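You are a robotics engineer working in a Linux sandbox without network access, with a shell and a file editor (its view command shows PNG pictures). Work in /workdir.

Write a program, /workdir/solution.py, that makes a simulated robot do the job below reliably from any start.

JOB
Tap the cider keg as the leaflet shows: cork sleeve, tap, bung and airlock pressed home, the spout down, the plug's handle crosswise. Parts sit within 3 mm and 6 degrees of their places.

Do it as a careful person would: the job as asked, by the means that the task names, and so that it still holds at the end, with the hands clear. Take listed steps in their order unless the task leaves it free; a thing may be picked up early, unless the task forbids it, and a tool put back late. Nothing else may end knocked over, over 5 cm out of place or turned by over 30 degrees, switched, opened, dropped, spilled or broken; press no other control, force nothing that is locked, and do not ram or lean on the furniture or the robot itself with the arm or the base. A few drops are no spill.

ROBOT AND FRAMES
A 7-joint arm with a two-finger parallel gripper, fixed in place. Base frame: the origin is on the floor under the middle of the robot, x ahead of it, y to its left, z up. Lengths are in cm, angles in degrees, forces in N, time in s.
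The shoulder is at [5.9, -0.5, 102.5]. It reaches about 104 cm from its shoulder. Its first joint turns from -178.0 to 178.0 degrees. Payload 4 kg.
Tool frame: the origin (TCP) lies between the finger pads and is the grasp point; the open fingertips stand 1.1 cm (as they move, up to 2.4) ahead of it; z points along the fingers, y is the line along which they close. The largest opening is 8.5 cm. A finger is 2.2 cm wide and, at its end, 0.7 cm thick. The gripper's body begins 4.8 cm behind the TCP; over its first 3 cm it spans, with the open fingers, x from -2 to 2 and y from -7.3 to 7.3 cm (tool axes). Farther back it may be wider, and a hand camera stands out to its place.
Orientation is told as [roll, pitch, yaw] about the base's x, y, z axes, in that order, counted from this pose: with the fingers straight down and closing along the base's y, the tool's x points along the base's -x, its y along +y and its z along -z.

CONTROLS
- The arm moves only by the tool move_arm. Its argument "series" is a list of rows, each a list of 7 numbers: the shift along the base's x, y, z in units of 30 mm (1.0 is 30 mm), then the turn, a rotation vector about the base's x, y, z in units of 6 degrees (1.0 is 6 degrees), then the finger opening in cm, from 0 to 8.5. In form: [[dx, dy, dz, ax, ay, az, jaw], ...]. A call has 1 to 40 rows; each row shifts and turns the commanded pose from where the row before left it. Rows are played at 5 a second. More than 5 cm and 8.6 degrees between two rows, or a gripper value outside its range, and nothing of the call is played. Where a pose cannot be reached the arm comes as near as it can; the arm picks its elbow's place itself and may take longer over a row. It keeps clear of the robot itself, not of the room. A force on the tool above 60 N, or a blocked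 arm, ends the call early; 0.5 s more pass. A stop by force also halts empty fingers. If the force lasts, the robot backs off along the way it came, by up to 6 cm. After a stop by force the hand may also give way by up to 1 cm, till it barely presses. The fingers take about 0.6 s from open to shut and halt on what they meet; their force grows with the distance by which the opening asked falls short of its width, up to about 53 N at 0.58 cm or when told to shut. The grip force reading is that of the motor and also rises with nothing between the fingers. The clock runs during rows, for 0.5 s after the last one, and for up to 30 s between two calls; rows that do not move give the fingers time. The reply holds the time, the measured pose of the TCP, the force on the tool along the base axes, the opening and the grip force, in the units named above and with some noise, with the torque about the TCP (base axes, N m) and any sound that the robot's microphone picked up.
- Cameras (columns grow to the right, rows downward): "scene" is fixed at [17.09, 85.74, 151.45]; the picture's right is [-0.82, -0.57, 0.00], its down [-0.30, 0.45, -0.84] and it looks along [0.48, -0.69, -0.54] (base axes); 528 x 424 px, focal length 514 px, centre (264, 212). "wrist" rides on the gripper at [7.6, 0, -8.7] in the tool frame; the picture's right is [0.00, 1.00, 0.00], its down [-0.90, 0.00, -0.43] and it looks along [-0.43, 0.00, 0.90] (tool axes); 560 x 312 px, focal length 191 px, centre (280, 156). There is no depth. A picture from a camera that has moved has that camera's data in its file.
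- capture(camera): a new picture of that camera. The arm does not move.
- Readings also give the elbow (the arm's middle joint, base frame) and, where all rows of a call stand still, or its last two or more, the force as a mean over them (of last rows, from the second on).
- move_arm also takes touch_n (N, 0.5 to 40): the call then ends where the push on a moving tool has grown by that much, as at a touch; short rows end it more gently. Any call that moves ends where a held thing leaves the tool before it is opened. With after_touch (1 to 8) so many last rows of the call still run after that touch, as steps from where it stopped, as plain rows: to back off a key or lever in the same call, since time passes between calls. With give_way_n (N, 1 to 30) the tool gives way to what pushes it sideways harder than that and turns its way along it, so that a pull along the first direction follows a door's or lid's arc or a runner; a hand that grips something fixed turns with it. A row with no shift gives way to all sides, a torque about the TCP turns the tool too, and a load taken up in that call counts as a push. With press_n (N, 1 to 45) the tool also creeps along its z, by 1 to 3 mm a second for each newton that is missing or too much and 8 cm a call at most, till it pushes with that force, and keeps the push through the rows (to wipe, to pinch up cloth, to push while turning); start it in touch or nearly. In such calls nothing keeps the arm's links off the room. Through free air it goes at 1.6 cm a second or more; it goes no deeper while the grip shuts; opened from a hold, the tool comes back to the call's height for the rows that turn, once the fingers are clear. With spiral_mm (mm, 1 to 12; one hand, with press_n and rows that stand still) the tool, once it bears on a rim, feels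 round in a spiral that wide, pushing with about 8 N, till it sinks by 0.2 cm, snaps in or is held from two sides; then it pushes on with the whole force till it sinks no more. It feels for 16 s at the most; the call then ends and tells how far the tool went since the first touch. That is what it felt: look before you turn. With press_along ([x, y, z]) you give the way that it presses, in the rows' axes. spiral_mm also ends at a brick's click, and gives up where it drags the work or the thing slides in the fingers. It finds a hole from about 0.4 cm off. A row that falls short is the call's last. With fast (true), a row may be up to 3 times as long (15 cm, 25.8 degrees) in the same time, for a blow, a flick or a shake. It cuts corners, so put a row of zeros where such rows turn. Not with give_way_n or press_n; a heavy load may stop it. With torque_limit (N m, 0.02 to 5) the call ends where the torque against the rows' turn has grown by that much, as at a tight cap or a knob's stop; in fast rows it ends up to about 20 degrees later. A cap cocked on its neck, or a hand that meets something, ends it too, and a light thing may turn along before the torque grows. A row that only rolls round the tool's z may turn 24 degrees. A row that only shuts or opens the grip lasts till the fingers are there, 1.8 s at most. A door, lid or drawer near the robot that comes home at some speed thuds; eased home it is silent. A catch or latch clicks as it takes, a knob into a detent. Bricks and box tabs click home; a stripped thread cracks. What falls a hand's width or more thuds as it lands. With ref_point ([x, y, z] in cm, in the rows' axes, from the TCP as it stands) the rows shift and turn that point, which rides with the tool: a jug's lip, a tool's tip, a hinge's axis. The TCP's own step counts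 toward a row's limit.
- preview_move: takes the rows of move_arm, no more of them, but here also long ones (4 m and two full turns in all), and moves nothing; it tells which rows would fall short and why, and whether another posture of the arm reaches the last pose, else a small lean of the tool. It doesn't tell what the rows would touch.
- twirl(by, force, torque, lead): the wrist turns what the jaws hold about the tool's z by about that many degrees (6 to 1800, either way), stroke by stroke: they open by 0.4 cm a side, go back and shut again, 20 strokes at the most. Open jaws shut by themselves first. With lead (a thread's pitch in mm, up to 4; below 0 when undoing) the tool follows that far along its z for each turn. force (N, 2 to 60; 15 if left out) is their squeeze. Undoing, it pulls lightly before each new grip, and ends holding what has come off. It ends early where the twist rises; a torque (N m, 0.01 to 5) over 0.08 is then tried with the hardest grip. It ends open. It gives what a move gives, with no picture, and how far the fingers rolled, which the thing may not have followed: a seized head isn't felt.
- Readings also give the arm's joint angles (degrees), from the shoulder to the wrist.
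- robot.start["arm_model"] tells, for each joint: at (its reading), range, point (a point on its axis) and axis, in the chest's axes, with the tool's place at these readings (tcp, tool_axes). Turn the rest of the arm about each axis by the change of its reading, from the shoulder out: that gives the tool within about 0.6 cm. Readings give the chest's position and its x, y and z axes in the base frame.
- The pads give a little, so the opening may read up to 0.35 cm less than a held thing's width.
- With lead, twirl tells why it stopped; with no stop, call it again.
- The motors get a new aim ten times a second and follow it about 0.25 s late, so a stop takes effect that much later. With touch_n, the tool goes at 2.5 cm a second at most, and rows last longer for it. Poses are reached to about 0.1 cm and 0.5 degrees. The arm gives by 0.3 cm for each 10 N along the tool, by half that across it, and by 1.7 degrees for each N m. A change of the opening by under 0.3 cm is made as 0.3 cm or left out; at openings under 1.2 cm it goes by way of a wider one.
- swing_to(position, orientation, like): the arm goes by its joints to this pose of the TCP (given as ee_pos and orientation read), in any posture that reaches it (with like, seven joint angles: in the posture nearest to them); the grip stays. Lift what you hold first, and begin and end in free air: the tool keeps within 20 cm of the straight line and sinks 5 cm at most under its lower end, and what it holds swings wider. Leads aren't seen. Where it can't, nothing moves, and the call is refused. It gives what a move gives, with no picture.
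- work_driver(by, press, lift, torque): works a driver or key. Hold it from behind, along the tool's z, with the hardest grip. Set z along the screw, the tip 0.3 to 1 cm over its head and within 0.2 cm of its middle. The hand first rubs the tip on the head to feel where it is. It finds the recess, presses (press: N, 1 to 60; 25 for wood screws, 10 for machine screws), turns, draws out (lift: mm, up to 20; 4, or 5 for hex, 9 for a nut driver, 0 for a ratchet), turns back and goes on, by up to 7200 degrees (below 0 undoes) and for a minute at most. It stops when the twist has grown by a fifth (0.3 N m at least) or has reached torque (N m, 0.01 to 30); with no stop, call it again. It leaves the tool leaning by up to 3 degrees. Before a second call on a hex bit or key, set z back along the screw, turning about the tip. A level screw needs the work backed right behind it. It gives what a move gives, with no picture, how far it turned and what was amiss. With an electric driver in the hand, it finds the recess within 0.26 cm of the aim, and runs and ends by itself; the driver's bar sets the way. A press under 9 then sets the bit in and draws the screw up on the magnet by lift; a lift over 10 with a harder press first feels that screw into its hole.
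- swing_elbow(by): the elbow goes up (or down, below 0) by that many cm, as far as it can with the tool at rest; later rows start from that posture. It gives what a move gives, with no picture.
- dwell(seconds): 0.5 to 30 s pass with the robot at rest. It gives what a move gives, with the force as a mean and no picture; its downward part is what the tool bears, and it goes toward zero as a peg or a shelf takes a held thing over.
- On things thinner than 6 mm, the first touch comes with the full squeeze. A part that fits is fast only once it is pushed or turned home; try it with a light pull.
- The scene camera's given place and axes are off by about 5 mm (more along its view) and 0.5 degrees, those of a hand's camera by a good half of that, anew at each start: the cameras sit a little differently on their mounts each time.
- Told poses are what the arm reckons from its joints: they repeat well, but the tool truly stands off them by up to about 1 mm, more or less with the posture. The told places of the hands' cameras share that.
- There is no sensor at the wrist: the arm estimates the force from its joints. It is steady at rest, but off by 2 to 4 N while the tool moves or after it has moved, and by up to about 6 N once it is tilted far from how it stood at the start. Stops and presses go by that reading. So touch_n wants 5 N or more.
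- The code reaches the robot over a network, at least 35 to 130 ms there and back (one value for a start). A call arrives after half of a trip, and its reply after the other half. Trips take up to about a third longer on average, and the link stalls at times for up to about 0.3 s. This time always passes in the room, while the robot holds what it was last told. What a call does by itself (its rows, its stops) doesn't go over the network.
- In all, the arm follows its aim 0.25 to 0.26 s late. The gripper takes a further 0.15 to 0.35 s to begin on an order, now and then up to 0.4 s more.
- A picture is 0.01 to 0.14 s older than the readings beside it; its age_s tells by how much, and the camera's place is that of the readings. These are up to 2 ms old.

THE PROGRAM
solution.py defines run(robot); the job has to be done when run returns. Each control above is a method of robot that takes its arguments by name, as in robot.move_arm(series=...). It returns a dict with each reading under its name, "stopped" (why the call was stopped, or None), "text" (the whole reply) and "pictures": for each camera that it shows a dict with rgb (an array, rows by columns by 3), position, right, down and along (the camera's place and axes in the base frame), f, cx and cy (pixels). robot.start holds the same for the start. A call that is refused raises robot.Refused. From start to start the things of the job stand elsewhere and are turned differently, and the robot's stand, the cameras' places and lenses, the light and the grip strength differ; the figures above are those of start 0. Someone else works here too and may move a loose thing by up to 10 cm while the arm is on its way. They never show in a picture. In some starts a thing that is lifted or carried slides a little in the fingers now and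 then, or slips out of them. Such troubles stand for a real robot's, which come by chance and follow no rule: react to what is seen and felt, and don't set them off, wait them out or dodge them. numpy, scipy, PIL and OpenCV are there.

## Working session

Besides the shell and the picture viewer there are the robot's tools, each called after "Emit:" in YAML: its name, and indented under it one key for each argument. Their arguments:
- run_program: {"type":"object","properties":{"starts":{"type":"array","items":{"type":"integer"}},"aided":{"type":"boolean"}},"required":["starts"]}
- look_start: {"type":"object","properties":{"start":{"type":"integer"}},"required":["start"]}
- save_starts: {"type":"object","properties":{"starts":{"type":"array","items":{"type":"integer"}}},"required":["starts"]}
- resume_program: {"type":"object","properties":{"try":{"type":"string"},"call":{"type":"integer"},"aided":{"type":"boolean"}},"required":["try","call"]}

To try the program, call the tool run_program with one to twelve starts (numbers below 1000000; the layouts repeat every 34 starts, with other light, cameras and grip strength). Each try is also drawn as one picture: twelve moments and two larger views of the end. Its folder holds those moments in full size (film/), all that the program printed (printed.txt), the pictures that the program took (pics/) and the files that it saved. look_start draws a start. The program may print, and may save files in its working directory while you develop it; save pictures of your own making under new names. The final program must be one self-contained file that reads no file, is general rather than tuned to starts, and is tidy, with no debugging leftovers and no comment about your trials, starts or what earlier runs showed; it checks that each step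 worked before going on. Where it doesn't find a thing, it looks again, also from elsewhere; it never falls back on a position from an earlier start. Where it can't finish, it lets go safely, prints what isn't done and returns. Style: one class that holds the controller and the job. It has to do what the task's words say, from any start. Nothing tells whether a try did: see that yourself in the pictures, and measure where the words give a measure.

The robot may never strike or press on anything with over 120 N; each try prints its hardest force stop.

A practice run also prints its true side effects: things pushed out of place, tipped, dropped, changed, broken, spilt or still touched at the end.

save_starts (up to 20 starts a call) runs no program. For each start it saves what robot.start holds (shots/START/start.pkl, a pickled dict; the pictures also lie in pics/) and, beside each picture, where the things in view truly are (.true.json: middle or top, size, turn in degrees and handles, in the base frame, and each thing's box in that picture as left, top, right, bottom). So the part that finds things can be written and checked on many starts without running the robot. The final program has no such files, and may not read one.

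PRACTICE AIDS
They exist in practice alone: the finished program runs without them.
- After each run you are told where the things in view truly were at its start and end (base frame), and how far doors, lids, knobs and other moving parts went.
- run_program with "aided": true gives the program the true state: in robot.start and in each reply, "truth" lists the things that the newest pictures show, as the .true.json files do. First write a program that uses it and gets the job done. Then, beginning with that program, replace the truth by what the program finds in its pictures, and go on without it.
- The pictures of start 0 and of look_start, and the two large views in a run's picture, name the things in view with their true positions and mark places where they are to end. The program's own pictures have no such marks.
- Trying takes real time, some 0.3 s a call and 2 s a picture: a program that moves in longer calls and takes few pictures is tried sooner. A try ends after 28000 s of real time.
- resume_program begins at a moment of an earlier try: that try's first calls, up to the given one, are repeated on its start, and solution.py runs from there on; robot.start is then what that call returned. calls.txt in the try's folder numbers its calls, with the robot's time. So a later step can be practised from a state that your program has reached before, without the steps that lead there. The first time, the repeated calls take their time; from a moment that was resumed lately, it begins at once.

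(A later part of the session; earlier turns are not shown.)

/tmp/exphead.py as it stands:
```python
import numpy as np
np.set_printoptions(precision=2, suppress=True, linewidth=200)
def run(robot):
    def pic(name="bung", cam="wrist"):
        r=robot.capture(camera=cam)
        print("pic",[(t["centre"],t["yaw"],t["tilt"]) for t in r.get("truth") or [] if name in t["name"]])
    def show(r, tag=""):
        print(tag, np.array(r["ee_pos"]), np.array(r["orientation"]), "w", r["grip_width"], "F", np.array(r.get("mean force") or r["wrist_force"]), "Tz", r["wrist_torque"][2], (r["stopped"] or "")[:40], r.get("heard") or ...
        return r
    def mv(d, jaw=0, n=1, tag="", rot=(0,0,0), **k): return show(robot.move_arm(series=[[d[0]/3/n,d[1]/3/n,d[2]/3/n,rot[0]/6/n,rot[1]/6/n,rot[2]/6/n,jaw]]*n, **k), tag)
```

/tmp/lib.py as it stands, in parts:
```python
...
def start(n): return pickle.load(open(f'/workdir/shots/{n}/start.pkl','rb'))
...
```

Emit:
resume_program:
  try: "014_start0"
  call: 174
  aided: true

```text
start 0: the program ran to its end; ended at 418 s after 98 calls; force stops 0; side effects: keg bung is still touched; picture: runs/022_start0/film.png
truly, at the start (base frame, cm): tap plug middle [67.9, 18.7, 76.5], turned 30.0 degrees; cork sleeve middle [51.5, 25.6, 76.4], turned -90.0 degrees; wooden tap middle [52.3, 15.6, 78.1], turned -90.0 degrees; wooden bung middle [58.7, 37.9, 75.7], turned -142.0 degrees; white airlock middle [66.3, 11.9, 75.6], turned -178.0 degrees
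truly, at the end (base frame, cm): tap plug middle [52.9, -2.1, 85.8], turned -90.0 degrees; cork sleeve middle [58.9, -2.0, 84.0], turned -90.0 degrees; wooden tap middle [53.9, -2.0, 83.5], turned -90.0 degrees; wooden bung middle [69.8, -1.9, 98.2], turned 34.0 degrees; white airlock middle [66.3, 11.9, 75.6], turned -178.0 degrees; fittings board middle [53.8, 19.6, 75.7], turned -90.0 degrees
)]
-123 [69.38 -2.04 98.86] [-0.1, -0.1, -163.9] 4.02 2.0  pic [([69.4, -2.0, 96.2], -123.0, 1)]
-115 [69.49 -2.05 98.83] [-0.1, -0.1, -156.1] 4.02 1.5  pic [([69.5, -2.1, 96.2], -115.0, 1)]
-107 [69.48 -2.05 98.97] [0.0, -0.1, -148.4] 4.02 -0.9  pic [([69.5, -2.0, 96.4], -107.0, 1)]
-99 [69.42 -2.12 99.77] [0.1, 0.0, -139.9] 3.98 1.8 stopped in row 7: th pic [([69.4, -2.1, 97.2], -99.0, 3)]
-91 [69.4  -2.06 99.82] [0.2, 0.0, -131.6] 3.98 1.4 stopped in row 7: th pic [([69.4, -2.0, 97.2], -91.0, 0)]
-83 [69.48 -1.96 99.71] [0.3, 0.1, -123.9] 3.71 -0.5 stopped in row 7: th pic [([69.3, -2.2, 97.2], -103.0, 2)]
-75 [69.4  -1.97 99.74] [0.3, 0.0, -116.2] 3.71 1.6 stopped in row 8: th pic [([69.3, -2.3, 97.3], -95.0, 2)]
-67 [69.46 -2.01 99.7 ] [0.0, 0.1, -108.0] 3.71 2.4 stopped in row 8: th pic [([69.4, -2.3, 97.2], -86.0, 1)]
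-59 [69.4  -2.04 99.7 ] [0.4, 0.1, -100.1] 3.71 1.1 stopped in row 8: th pic [([69.4, -2.3, 97.2], -78.0, 2)]
-51 [69.46 -2.09 99.75] [0.2, 0.0, -92.2] 3.71 3.2 stopped in row 7: th pic [([69.5, -2.4, 97.3], -71.0, 2)]
-43 [69.41 -2.04 99.75] [0.3, -0.1, -84.1] 3.71 2.0 stopped in row 7: th pic [([69.5, -2.3, 97.3], -62.0, 2)]
-35 [69.41 -2.04 99.81] [0.6, -0.2, -76.3] 3.71 1.3 stopped in row 8: th pic [([69.6, -2.3, 97.3], -55.0, 2)]
-27 [69.41 -2.06 99.87] [0.3, 0.0, -68.3] 3.71 0.3 stopped in row 8: th pic [([69.6, -2.3, 97.4], -47.0, 2)]
-19 [69.36 -2.09 99.89] [0.3, -0.2, -60.2] 3.71 0.7 stopped in row 7: th pic [([69.6, -2.3, 97.4], -38.0, 2)]
-11 [69.41 -2.08 99.89] [0.2, 0.2, -52.0] 3.71 1.7 stopped in row 8: th pic [([69.6, -2.3, 97.4], -30.0, 2)]
-3 [69.31 -2.02 99.73] [0.3, 0.3, -44.3] 3.71 0.2 stopped in row 7: th pic [([69.6, -2.2, 97.2], -22.0, 2)]
5 [69.4  -2.09 99.9 ] [0.5, -0.1, -36.1] 3.71 0.9 stopped in row 8: th pic [([69.7, -2.2, 97.4], -14.0, 2)]
13 [69.37 -2.08 99.9 ] [0.1, -0.2, -28.0] 3.71 1.0 stopped in row 7: th pic [([69.7, -2.2, 97.4], -6.0, 2)]
21 [69.42 -2.15 99.89] [0.1, -0.2, -20.3] 3.71 1.6 stopped in row 7: th pic [([69.8, -2.2, 97.4], 2.0, 2)]
29 [69.41 -2.09 99.87] [0.2, -0.6, -12.1] 3.71 -0.1 stopped in row 8: th pic [([69.8, -2.1, 97.4], 10.0, 2)]
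37 [69.41 -2.06 99.87] [0.3, -0.2, -3.9] 3.71 -0.1 stopped in row 7: th pic [([69.8, -2.0, 97.4], 18.0, 2)]
45 [69.37 -2.08 99.9 ] [0.1, -0.3, 3.9] 3.71 0.0 stopped in row 8: th pic [([69.7, -2.0, 97.4], 26.0, 2)]
53 [69.38 -2.02 99.9 ] [0.2, 0.1, 11.8] 3.71 0.8 stopped in row 7: th pic [([69.7, -1.9, 97.4], 34.0, 2)]
pic [([69.8, -1.9, 98.2], 34.0, 2)]
```

```bash
cd /workdir; head -10 runs/022_start0/printed.txt | cut -c1-260
```

```text
 [ 69.42  -2.1  100.8 ] [  -0.1    0.  -180. ] w 4.02 F [0.7 0.2 2.2] Tz 0.0  
-131 [69.43 -2.04 98.95] [-0.1, -0.1, -172.1] 4.02 1.5 stopped in row 8: th pic [([69.4, -2.0, 96.3], -131.0, 1)]
-123 [69.38 -2.04 98.86] [-0.1, -0.1, -163.9] 4.02 2.0  pic [([69.4, -2.0, 96.2], -123.0, 1)]
-115 [69.49 -2.05 98.83] [-0.1, -0.1, -156.1] 4.02 1.5  pic [([69.5, -2.1, 96.2], -115.0, 1)]
-107 [69.48 -2.05 98.97] [0.0, -0.1, -148.4] 4.02 -0.9  pic [([69.5, -2.0, 96.4], -107.0, 1)]
-99 [69.42 -2.12 99.77] [0.1, 0.0, -139.9] 3.98 1.8 stopped in row 7: th pic [([69.4, -2.1, 97.2], -99.0, 3)]
-91 [69.4  -2.06 99.82] [0.2, 0.0, -131.6] 3.98 1.4 stopped in row 7: th pic [([69.4, -2.0, 97.2], -91.0, 0)]
-83 [69.48 -1.96 99.71] [0.3, 0.1, -123.9] 3.71 -0.5 stopped in row 7: th pic [([69.3, -2.2, 97.2], -103.0, 2)]
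-75 [69.4  -1.97 99.74] [0.3, 0.0, -116.2] 3.71 1.6 stopped in row 8: th pic [([69.3, -2.3, 97.3], -95.0, 2)]
-67 [69.46 -2.01 99.7 ] [0.0, 0.1, -108.0] 3.71 2.4 stopped in row 8: th pic [([69.4, -2.3, 97.2], -86.0, 1)]
```

```bash
cd /workdir; for n in 0 36; do awk '/> insert (sleeve|tap|plug)/,/> let_go/' runs/014_start$n/log.txt | grep -E "insert|rel" | sed -E 's/\[[^]]*\] w/w/' | cut -c1-130 | head -64; done
```

```text
  > insert sleeve @37 t91
    #43 w3.20 rel [-0.02  0.03  2.33] F [-0.5  0.5  0.7]   
    #44 w3.20 rel [-0.03  0.05  0.25] F [-0.6 -1.   0. ] stopped in row 10: the force on the tool changed b  
      #45 w3.20 rel [-0.04  0.05  0.23] F [-0.61 -3.   -6.6 ]   
      #46 w3.20 rel [-0.01  0.06  0.2 ] F [-0.11 -0.9  -8.1 ]   
      #47 w3.20 rel [-0.01  0.04  0.19] F [ -1.01  -1.2  -11.  ]   
      #48 w3.20 rel [0.   0.03 0.19] F [  0.19  -1.21 -14.1 ]   
      #49 w3.20 rel [0.   0.03 0.17] F [ -0.61  -1.91 -17.  ]   
      #50 w3.20 rel [0.   0.03 0.17] F [  0.48  -1.91 -21.6 ]   
      #51 w3.20 rel [0.01 0.04 0.17] F [ -0.02   0.39 -22.6 ]   
      #52 w3.20 rel [-0.01  0.05  0.08] F [  0.78  -0.51 -24.9 ]  snap 
      #53 w3.20 rel [-0.03  0.1   0.07] F [-3.3 11.  -2.9]   
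      #54 w3.20 rel [-0.03  0.12  0.07] F [-0.11 -0.6  -6.4 ]   
      #55 w3.20 rel [-0.04  0.13  0.07] F [-1.7  5.  -1.8]   
      #56 w3.20 rel [-0.04  0.14  0.08] F [-0.3  3.7 -1.3]   
  > insert tap @87 t167
    #93 w2.61 rel [ 0.01 -0.04  3.09] F [-3.71  0.4   1.98]   
    #94 w2.61 rel [ 0.01 -0.09 -0.02] F [ 2.21  0.7  -0.98]   
      #95 w2.61 rel [-0.05 -0.14 -0.11] F [-0.87 -1.49 -4.51]  snap 
      #96 w2.61 rel [-0.05 -0.14 -0.12] F [-2.72  5.8   2.69]   
      #97 w2.61 rel [-0.06 -0.14 -0.11] F [-3.29 -2.6  -1.43]   
  > insert plug @124 t227
    #132 w4.02 rel [-0.04  0.03  3.02] F [ 1.09  0.41 -1.2 ]   
    #133 w4.02 rel [-0.05 -0.09  1.64] F [ 1.29  0.91 -2.3 ] stopped in row 9: the force on the tool changed by  
      #134 w4.02 rel [-0.05 -0.09  1.61] F [  1.35  -0.86 -11.21]   
      #135 w4.02 rel [-0.05 -0.1   1.34] F [  1.44  -0.35 -13.41]   
      #136 w4.02 rel [-0.05 -0.12  1.03] F [  0.74  -1.95 -14.21]   
      #137 w4.02 rel [-0.05 -0.07  0.77] F [  1.44  -2.65 -13.82]   
      #138 w4.02 rel [-0.05 -0.06  0.3 ] F [  0.74  -0.85 -12.71]   
      #139 w4.02 rel [-0.04 -0.04  0.15] F [  1.13  -2.44 -16.51]   
      #140 w4.02 rel [-0.06 -0.03 -0.08] F [  1.72  -3.43 -18.82]   
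      #141 w4.02 rel [-0.06 -0.01 -0.25] F [  1.7   -3.21 -23.12]   
      #142 w4.02 rel [-0.08  0.08  0.12] F [ 1.11 10.88  4.64]   
      #143 w4.02 rel [-0.04  0.05  0.12] F [ 1.57 -0.97 -7.41]   
      #144 w4.02 rel [-0.04  0.07  0.14] F [1.8  4.3  0.51]   
  > insert sleeve @46 t94
    #53 w2.96 rel [ 0.01 -0.01  2.34] F [-0.8 -1.3 -0.3]   
    #54 w2.96 rel [-0.1   0.19  0.55] F [ 1.5 -2.6 -0.7] stopped in row 9: the force on the tool changed by  
      #55 w2.96 rel [-0.11  0.18  0.53] F [ 1.41 -3.5  -5.7 ]   
      #56 w2.96 rel [-0.11  0.21  0.51] F [-0.39 -1.5  -8.5 ]   
      #57 w2.96 rel [-0.12  0.21  0.5 ] F [ -0.18  -2.   -10.9 ]   
      #58 w2.96 rel [-0.12  0.2   0.48] F [ -0.18  -2.3  -15.2 ]   
      #59 w2.96 rel [-0.15  0.2   0.45] F [ -1.47  -3.31 -18.9 ]   
      #60 w2.96 rel [-0.15  0.2   0.44] F [ -0.77  -1.71 -21.3 ]   
      #61 w2.96 rel [-0.15  0.2   0.43] F [ -0.86  -2.31 -25.7 ]   
      #62 w2.96 rel [-0.15  0.24  0.32] F [ -0.85  -4.21 -28.2 ]  snap 
      #63 w2.96 rel [-0.15  0.25  0.32] F [-0.59  8.2  -4.5 ]   
      #64 w2.96 rel [-0.16  0.26  0.31] F [-0.8 -3.1 -2.9]   
  > insert tap @93 t168
    #100 w2.60 rel [0.07 0.02 3.07] F [ 1.    2.2  -0.31]   
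    #101 w2.60 rel [ 0.03 -0.03 -0.03] F [ 0.9   1.49 -1.61]   
      #102 w2.60 rel [ 0.02 -0.04 -0.15] F [ 2.39  3.07 -6.02]  snap 
      #103 w2.60 rel [ 0.03 -0.06 -0.14] F [-0.5   3.2  -0.82]   
  > insert plug @131 t240
    #139 w4.00 rel [-0.03  0.07  3.05] F [-0.38 -0.09  1.31]   
    #140 w4.00 rel [-0.01  0.09  2.2 ] F [ 0.28 -0.7  -0.4 ] stopped in row 6: the force on the tool changed by  
      #141 w4.00 rel [0.01 0.04 2.19] F [ 2.1  -3.34 -9.73]   
      #142 w4.00 rel [-0.08  0.3   2.62] F [-0.08  0.2   1.1 ]   
    #143 w4.00 rel [-0.08  0.29  3.38] F [-1.17  0.12  1.52]   
    #145 w4.00 rel [ 0.2  -0.07  3.03] F [-0.29 -0.1   0.7 ]   
    #146 w4.00 rel [0.18 0.02 2.4 ] F [-0.71 -0.09 -0.49] stopped in row 5: the force on the tool changed by  
      #147 w4.00 rel [ 0.22 -0.02  2.39] F [  1.2   -1.63 -11.42]   
      #148 w4.00 rel [0.2  0.06 2.82] F [-0.26  1.11  1.3 ]   
    #149 w4.00 rel [0.21 0.06 3.68] F [-0.38  0.41  1.21]   
    #151 w4.00 rel [-0.02  0.13  2.99] F [-1.39  0.22  0.72]   
    #152 w4.00 rel [0.03 0.14 2.27] F [-0.56  1.31  1.41] stopped in row 6: the force on the tool changed by  
      #153 w4.00 rel [0.04 0.08 1.97] F [ 0.49  0.09 -6.71]   
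      #154 w4.00 rel [0.03 0.07 1.93] F [  1.35  -1.73 -14.22]   
      #155 w4.00 rel [0.01 0.05 1.59] F [ -0.16  -1.41 -14.8 ]   
      #156 w4.00 rel [-0.01  0.06  1.27] F [ -0.66  -0.41 -15.89]   
      #157 w4.00 rel [-0.04  0.05  0.81] F [ -1.25  -0.2  -15.58]   
      #158 w4.00 rel [-0.03  0.05  0.49] F [ -1.37  -0.2  -16.68]   
      #159 w4.00 rel [-0.04  0.04  0.33] F [ -1.07  -1.31 -22.28]   
      #160 w4.00 rel [-0.03  0.13  0.98] F [-4.53  5.07  6.77]   
      #161 w4.00 rel [-0.01  0.11  0.96] F [-1.6  -1.19 -5.47]   
      #162 w4.00 rel [-0.02  0.13  1.  ] F [-2.59  3.24  4.34]   
```

```bash
cd /workdir; sed -n '/> insert plug/,/> inspect/p' runs/014_start0/log.txt | cut -c1-150 | sed -n '2,4p;9,12p'; grep -A1 "> plan plug" runs/014_start0/log.txt; cat /tmp/exphead.py - > solution.py <<'EOF'
    show(robot.start); pic("plug")
    for i in range(14):
        r=mv((0,0,-0.3),jaw=0)
        if i>6: pic("plug")
    for i in range(8):
        r=mv((0,0,0.3),jaw=0); pic("plug")
EOF
```

```text
    > bring @124 t227
    < bring <[-0. -0. -0.] z[-0.  0.  1.] y[-0. -1. -0.]> cpu 0.1
    #131 picture wrist no 18
    #133 [52.91 -2.13 90.17] w4.02 rel [-0.05 -0.09  1.64] F [ 1.29  0.91 -2.3 ] stopped in row 9: the force on the tool changed by  
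    > push @133 t243
      #134 [52.91 -2.13 90.14] w4.02 rel [-0.05 -0.09  1.61] F [  1.35  -0.86 -11.21]   
      #135 [52.91 -2.13 89.86] w4.02 rel [-0.05 -0.1   1.34] F [  1.44  -0.35 -13.41]   
    > plan plug @110 t201
    < plan {cost=2.47 tool=<[68.04 18.45 79.32] z[-0.12  0.23 -0.96] y[0.87 0.5  0.01]> width=3.95 opening=5.35} cpu 1.2
```

Emit:
resume_program:
  try: "014_start0"
  call: 133
  aided: true

```text
start 0: the program ran to its end; ended at 260 s after 38 calls; force stops 0; side effects: keg key is still touched; picture: runs/023_start0/film.png
truly, at the start (base frame, cm): tap plug middle [67.9, 18.7, 76.5], turned 30.0 degrees; cork sleeve middle [51.5, 25.6, 76.4], turned -90.0 degrees; wooden tap middle [52.3, 15.6, 78.1], turned -90.0 degrees; wooden bung middle [58.7, 37.9, 75.7], turned -142.0 degrees; white airlock middle [66.3, 11.9, 75.6], turned -178.0 degrees
truly, at the end (base frame, cm): tap plug middle [53.0, -2.0, 85.8], turned -90.0 degrees; cork sleeve middle [58.9, -2.0, 84.0], turned -90.0 degrees; wooden tap middle [53.9, -2.0, 83.5], turned -90.0 degrees; wooden bung middle [58.7, 37.9, 75.7], turned -142.0 degrees; white airlock middle [66.3, 11.9, 75.6], turned -178.0 degrees; fittings board middle [53.8, 19.6, 75.7], turned -90.0 degrees
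 [52.87 -2.12 90.17] [ -0.2  12.4 179.6] w 4.02 F [ 0.9 -1.3  2.3] Tz 0.0 stopped in row 9: the force on the tool  
pic [([53.0, -2.0, 87.3], -90.0, 3)]
 [52.85 -2.11 90.16] [ -0.1  12.5 179.5] w 4.02 F [ 1.1 -2.4  7.2] Tz -0.01  
 [52.86 -2.11 90.12] [ -0.1  12.6 179.5] w 4.02 F [-0.2 -2.2 11.9] Tz -0.01  
 [52.91 -2.12 89.88] [ -0.2  12.8 179.6] w 4.02 F [ 0.1 -1.4 11.8] Tz 0.1  
 [52.9  -2.13 89.66] [ -0.2  12.8 179.6] w 4.02 F [-0.9 -1.5 13.7] Tz -0.09  
 [52.89 -2.13 89.37] [ -0.2  12.8 179.6] w 4.02 F [-1.8 -1.3 13.3] Tz -0.09  
 [52.87 -2.11 89.13] [ -0.2  12.7 179.5] w 4.02 F [-2.9 -1.9 14.8] Tz 0.05  
 [52.89 -2.11 88.85] [ -0.2  12.7 179.5] w 4.02 F [-2.2 -1.4 15.3] Tz 0.07  
 [52.85 -2.11 88.73] [ -0.2  12.8 179.5] w 4.02 F [-3.9 -1.2 20. ] Tz 0.09  
pic [([53.0, -2.0, 85.9], -90.0, 3)]
 [52.85 -2.12 88.69] [ -0.4  12.9 179.5] w 4.02 F [-5.6 -0.2 23.4] Tz 0.06  
pic [([53.0, -2.0, 85.9], -90.0, 3)]
 [52.81 -2.13 88.24] [ -0.3  12.9 179.6] w 4.02 F [-10.3  -1.3  28.1] Tz -0.09  
pic [([53.0, -2.1, 85.5], -90.0, 2)]
 [52.81 -2.13 88.24] [ -0.3  13.  179.6] w 4.02 F [-8.5 -0.8 27.5] Tz -0.08  
pic [([53.0, -2.1, 85.5], -90.0, 2)]
 [52.8  -2.13 88.22] [ -0.3  13.1 179.6] w 4.02 F [-10.1  -1.1  33.1] Tz -0.07  
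pic [([53.0, -2.0, 85.5], -90.0, 2)]
 [52.81 -2.1  88.14] [ -0.4  13.2 179.6] w 4.02 F [-11.6  -0.7  37.3] Tz -0.04  
pic [([53.0, -2.0, 85.4], -90.0, 1)]
 [52.91 -2.11 87.88] [ -0.3  13.4 179.5] w 4.02 F [-11.3  -0.9  38.2] Tz 0.04  
pic [([53.0, -2.0, 85.4], -90.0, 1)]
 [52.91 -2.1  87.88] [ -0.3  13.4 179.5] w 4.02 F [-8.6 -1.4 33.5] Tz 0.03  
pic [([53.0, -2.0, 85.4], -90.0, 1)]
 [52.91 -2.1  87.89] [ -0.3  13.3 179.5] w 4.02 F [-6.7 -1.8 27.6] Tz 0.03  
pic [([53.0, -2.0, 85.4], -90.0, 1)]
 [52.92 -2.1  87.9 ] [ -0.2  13.2 179.5] w 4.02 F [-4.7 -1.8 21.8] Tz 0.01  
pic [([53.0, -2.0, 85.4], -90.0, 1)]
 [52.93 -2.1  87.9 ] [ -0.2  13.1 179.6] w 4.02 F [-2.4 -1.8 16.1] Tz 0.02  
pic [([53.0, -2.0, 85.5], -90.0, 1)]
 [52.93 -2.1  87.91] [ -0.2  12.9 179.6] w 4.02 F [ 0.  -2.2 10.1] Tz 0.02  
pic [([53.0, -2.0, 85.5], -90.0, 1)]
 [52.93 -2.09 87.91] [ -0.1  12.7 179.6] w 4.02 F [ 1.7 -2.4  4.5] Tz 0.02  
pic [([53.0, -2.0, 85.5], -90.0, 1)]
 [52.9  -2.08 87.95] [ -0.1  12.7 179.6] w 4.02 F [ 3.2 -2.  -0.4] Tz -0.02  
pic [([53.0, -2.0, 85.5], -90.0, 1)]
 [52.88 -2.08 88.29] [ -0.1  12.7 179.5] w 4.02 F [ 3.2 -1.9 -0.9] Tz 0.0  
pic [([53.0, -2.0, 85.8], -90.0, 1)]
```

```bash
cd /workdir; head -18 runs/023_start0/printed.txt | cut -c1-260
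```

```text
 [52.87 -2.12 90.17] [ -0.2  12.4 179.6] w 4.02 F [ 0.9 -1.3  2.3] Tz 0.0 stopped in row 9: the force on the tool  
pic [([53.0, -2.0, 87.3], -90.0, 3)]
 [52.85 -2.11 90.16] [ -0.1  12.5 179.5] w 4.02 F [ 1.1 -2.4  7.2] Tz -0.01  
 [52.86 -2.11 90.12] [ -0.1  12.6 179.5] w 4.02 F [-0.2 -2.2 11.9] Tz -0.01  
 [52.91 -2.12 89.88] [ -0.2  12.8 179.6] w 4.02 F [ 0.1 -1.4 11.8] Tz 0.1  
 [52.9  -2.13 89.66] [ -0.2  12.8 179.6] w 4.02 F [-0.9 -1.5 13.7] Tz -0.09  
 [52.89 -2.13 89.37] [ -0.2  12.8 179.6] w 4.02 F [-1.8 -1.3 13.3] Tz -0.09  
 [52.87 -2.11 89.13] [ -0.2  12.7 179.5] w 4.02 F [-2.9 -1.9 14.8] Tz 0.05  
 [52.89 -2.11 88.85] [ -0.2  12.7 179.5] w 4.02 F [-2.2 -1.4 15.3] Tz 0.07  
 [52.85 -2.11 88.73] [ -0.2  12.8 179.5] w 4.02 F [-3.9 -1.2 20. ] Tz 0.09  
pic [([53.0, -2.0, 85.9], -90.0, 3)]
 [52.85 -2.12 88.69] [ -0.4  12.9 179.5] w 4.02 F [-5.6 -0.2 23.4] Tz 0.06  
pic [([53.0, -2.0, 85.9], -90.0, 3)]
 [52.81 -2.13 88.24] [ -0.3  12.9 179.6] w 4.02 F [-10.3  -1.3  28.1] Tz -0.09  
pic [([53.0, -2.1, 85.5], -90.0, 2)]
 [52.81 -2.13 88.24] [ -0.3  13.  179.6] w 4.02 F [-8.5 -0.8 27.5] Tz -0.08  
pic [([53.0, -2.1, 85.5], -90.0, 2)]
 [52.8  -2.13 88.22] [ -0.3  13.1 179.6] w 4.02 F [-10.1  -1.1  33.1] Tz -0.07  
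```

```bash
cd /workdir; sed -n '/> insert sleeve/,/> push/p' runs/014_start0/log.txt | cut -c1-150 | tail -4; grep -A1 "> plan sleeve" runs/014_start0/log.txt; cat /tmp/exphead.py - > solution.py <<'EOF'
    show(robot.start); pic("sleeve")
    p=np.array(robot.start["ee_pos"])
    ref=[0,float(-2.0-p[1]),float(84.03-p[2])]
    mv((0,0,0),rot=(-35,0,0),n=8,ref_point=ref); pic("sleeve")
    mv((1.9,0,0),n=8,touch_n=7); pic("sleeve")
    for i in range(14):
        r=mv((0.25,0,0),jaw=0)
        if r.get("heard"): break
    pic("sleeve")
EOF
```

```text
    < aim [ 0.02 -0.01  0.  ] cpu 0.0
    #43 [54.12 -1.65 85.58] w3.20 rel [-0.02  0.03  2.33] F [-0.5  0.5  0.7]   
    #44 [56.22 -1.65 85.63] w3.20 rel [-0.03  0.05  0.25] F [-0.6 -1.   0. ] stopped in row 10: the force on the tool changed b  
    > push @44 t101
    > plan sleeve @27 t54
    < plan {cost=6.47 tool=<[49.24 25.58 78.19] z[ 0.26  0.03 -0.97] y[-0.01  1.    0.03]> width=3.22 opening=4.62} cpu 1.2
```

Emit:
resume_program:
  try: "014_start0"
  call: 43
  aided: true

```text
start 0: the program ran to its end; ended at 107 s after 12 calls; force stops 0; side effects: keg cork is still touched; picture: runs/024_start0/film.png
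truly, at the start (base frame, cm): tap plug middle [67.9, 18.7, 76.5], turned 30.0 degrees; cork sleeve middle [51.5, 25.6, 76.4], turned -90.0 degrees; wooden tap middle [52.3, 15.6, 78.1], turned -90.0 degrees; wooden bung middle [58.7, 37.9, 75.7], turned -142.0 degrees; white airlock middle [66.3, 11.9, 75.6], turned -178.0 degrees
truly, at the end (base frame, cm): tap plug middle [67.9, 18.7, 76.5], turned 30.0 degrees; cork sleeve middle [58.9, -2.0, 84.0], turned -90.0 degrees; wooden tap middle [52.3, 15.6, 78.1], turned -90.0 degrees; wooden bung middle [58.7, 37.9, 75.7], turned -142.0 degrees; white airlock middle [66.3, 11.9, 75.6], turned -178.0 degrees; fittings board middle [53.8, 19.6, 75.7], turned -90.0 degrees
 [54.1  -1.65 85.58] [-15.8 -18.7   7. ] w 3.2 F [ 0.7 -0.5 -0.5] Tz -0.12  
pic [([56.6, -2.0, 84.0], -91.0, 93)]
 [54.15 -0.75 85.09] [-51.7 -11.3  16.7] w 3.2 F [ 1.1 -1.5  0.5] Tz -0.29  
pic [([56.7, -1.9, 84.0], -91.0, 93)]
 [56.03 -0.78 85.09] [-51.5 -11.1  16.6] w 3.2 F [ 0.3 -2.8 -1.2] Tz -0.3  
pic [([58.5, -2.0, 84.0], -90.0, 92)]
 [56.19 -0.78 85.09] [-51.6 -11.1  16.5] w 3.2 F [-1.8 -3.1 -0.9] Tz -0.46  
 [56.23 -0.76 85.1 ] [-51.6 -11.   16.3] w 3.2 F [-5.1 -2.   0.5] Tz -0.5  
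 [56.26 -0.77 85.12] [-51.6 -10.7  16.2] w 3.2 F [-10.   -1.5   1.4] Tz -0.57  
 [56.29 -0.77 85.11] [-51.6 -10.5  16.1] w 3.2 F [-16.1  -0.1   2.5] Tz -0.61  
 [56.31 -0.77 85.11] [-51.6 -10.4  16. ] w 3.2 F [-19.    0.5   3.2] Tz -0.68  
 [56.4  -0.7  85.16] [-51.7 -10.3  15.8] w 3.2 F [-21.6   1.7   5.5] Tz -0.74  snap
pic [([58.9, -2.0, 84.0], -90.0, 90)]
```

```bash
cd /workdir; grep -h "left the" runs/*/log.txt | head -3; cat /tmp/exphead.py - > solution.py <<'EOF'
    show(robot.start); pic("wooden tap")
    for i in range(12):
        r=mv((-0.15,0,0),jaw=0)
    pic("wooden tap")
    print(r["text"])
EOF
```

```text
(no output)
```

Emit:
resume_program:
  try: "014_start0"
  call: 97
  aided: true

```text
start 0: the program ran to its end; ended at 188 s after 14 calls; force stops 0; side effects: keg tap is still touched; picture: runs/025_start0/film.png
truly, at the start (base frame, cm): tap plug middle [67.9, 18.7, 76.5], turned 30.0 degrees; cork sleeve middle [51.5, 25.6, 76.4], turned -90.0 degrees; wooden tap middle [52.3, 15.6, 78.1], turned -90.0 degrees; wooden bung middle [58.7, 37.9, 75.7], turned -142.0 degrees; white airlock middle [66.3, 11.9, 75.6], turned -178.0 degrees
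truly, at the end (base frame, cm): tap plug middle [67.9, 18.7, 76.5], turned 30.0 degrees; cork sleeve middle [58.9, -2.0, 84.0], turned -90.0 degrees; wooden tap middle [52.5, -2.0, 83.5], turned -90.0 degrees; wooden bung middle [58.7, 37.9, 75.7], turned -142.0 degrees; white airlock middle [66.3, 11.9, 75.6], turned -178.0 degrees; fittings board middle [53.8, 19.6, 75.7], turned -90.0 degrees
 [53.37 -2.06 85.82] [  0.1 -14.9   0.2] w 2.61 F [-1.4 -3.3  2.6] Tz -0.26  
pic [([53.9, -2.0, 83.5], -90.0, 90)]
 [53.37 -2.06 85.82] [  0.1 -15.    0.1] w 2.61 F [ 1.3 -3.7  2.8] Tz -0.27  
 [53.37 -2.06 85.82] [  0.1 -15.    0.2] w 2.61 F [ 2.8 -3.1  1.8] Tz -0.26  
 [53.36 -2.06 85.82] [  0.1 -15.    0.1] w 2.61 F [ 5.7 -3.4 -0.4] Tz -0.26  
 [53.36 -2.06 85.81] [  0.1 -15.    0.1] w 2.61 F [10.3 -3.1 -2.1] Tz -0.28  
 [53.36 -2.06 85.81] [  0.  -15.2   0.1] w 2.61 F [12.9 -3.5 -2.8] Tz -0.27  
 [53.35 -2.06 85.82] [  0.  -15.3   0.1] w 2.61 F [15.8 -3.8 -3.6] Tz -0.28  
 [53.34 -2.05 85.81] [  0.  -15.5   0.1] w 2.61 F [17.5 -4.6 -2.7] Tz -0.26  
 [53.33 -2.05 85.82] [  0.  -15.9   0.1] w 2.61 F [21.1 -4.5 -4.4] Tz -0.28  
 [52.28 -2.02 85.82] [  0.  -15.4   0.3] w 2.61 F [ 3.5 -4.6  0.7] Tz -0.17  pop
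 [52.23 -2.01 85.81] [  0.  -15.5   0.2] w 2.61 F [ 4.5 -5.6  0.9] Tz -0.15  
 [52.   -2.02 85.84] [  0.1 -15.3   0.3] w 2.61 F [ 3.3 -4.4  0.7] Tz -0.27  
 [51.95 -2.01 85.82] [  0.  -15.5   0.2] w 2.61 F [ 4.1 -5.1  0.6] Tz -0.31  
pic [([52.5, -2.0, 83.5], -90.0, 90)]
time_s: 187.7
ee_pos: [51.95, -2.01, 85.82]
orientation: [0.0, -15.5, 0.2]
wrist_force: [4.1, -5.1, 0.6]
wrist_torque: [-0.02, 0.18, -0.31]
grip_width: 2.61
finger_force: 52.9
joint angles: [-26.7, 30.0, -32.4, 115.2, -144.4, -27.3, -30.1]
elbow: [24.29, -9.9, 139.12]
joints allow a turn about the tool's z of: [170.0, -240.0]
chest position: [0.0, -0.0, 102.48]
chest axes: [[1.0, 0.0, 0.0], [0.0, 1.0, 0.0001], [0.0, -0.0001, 1.0]]
```

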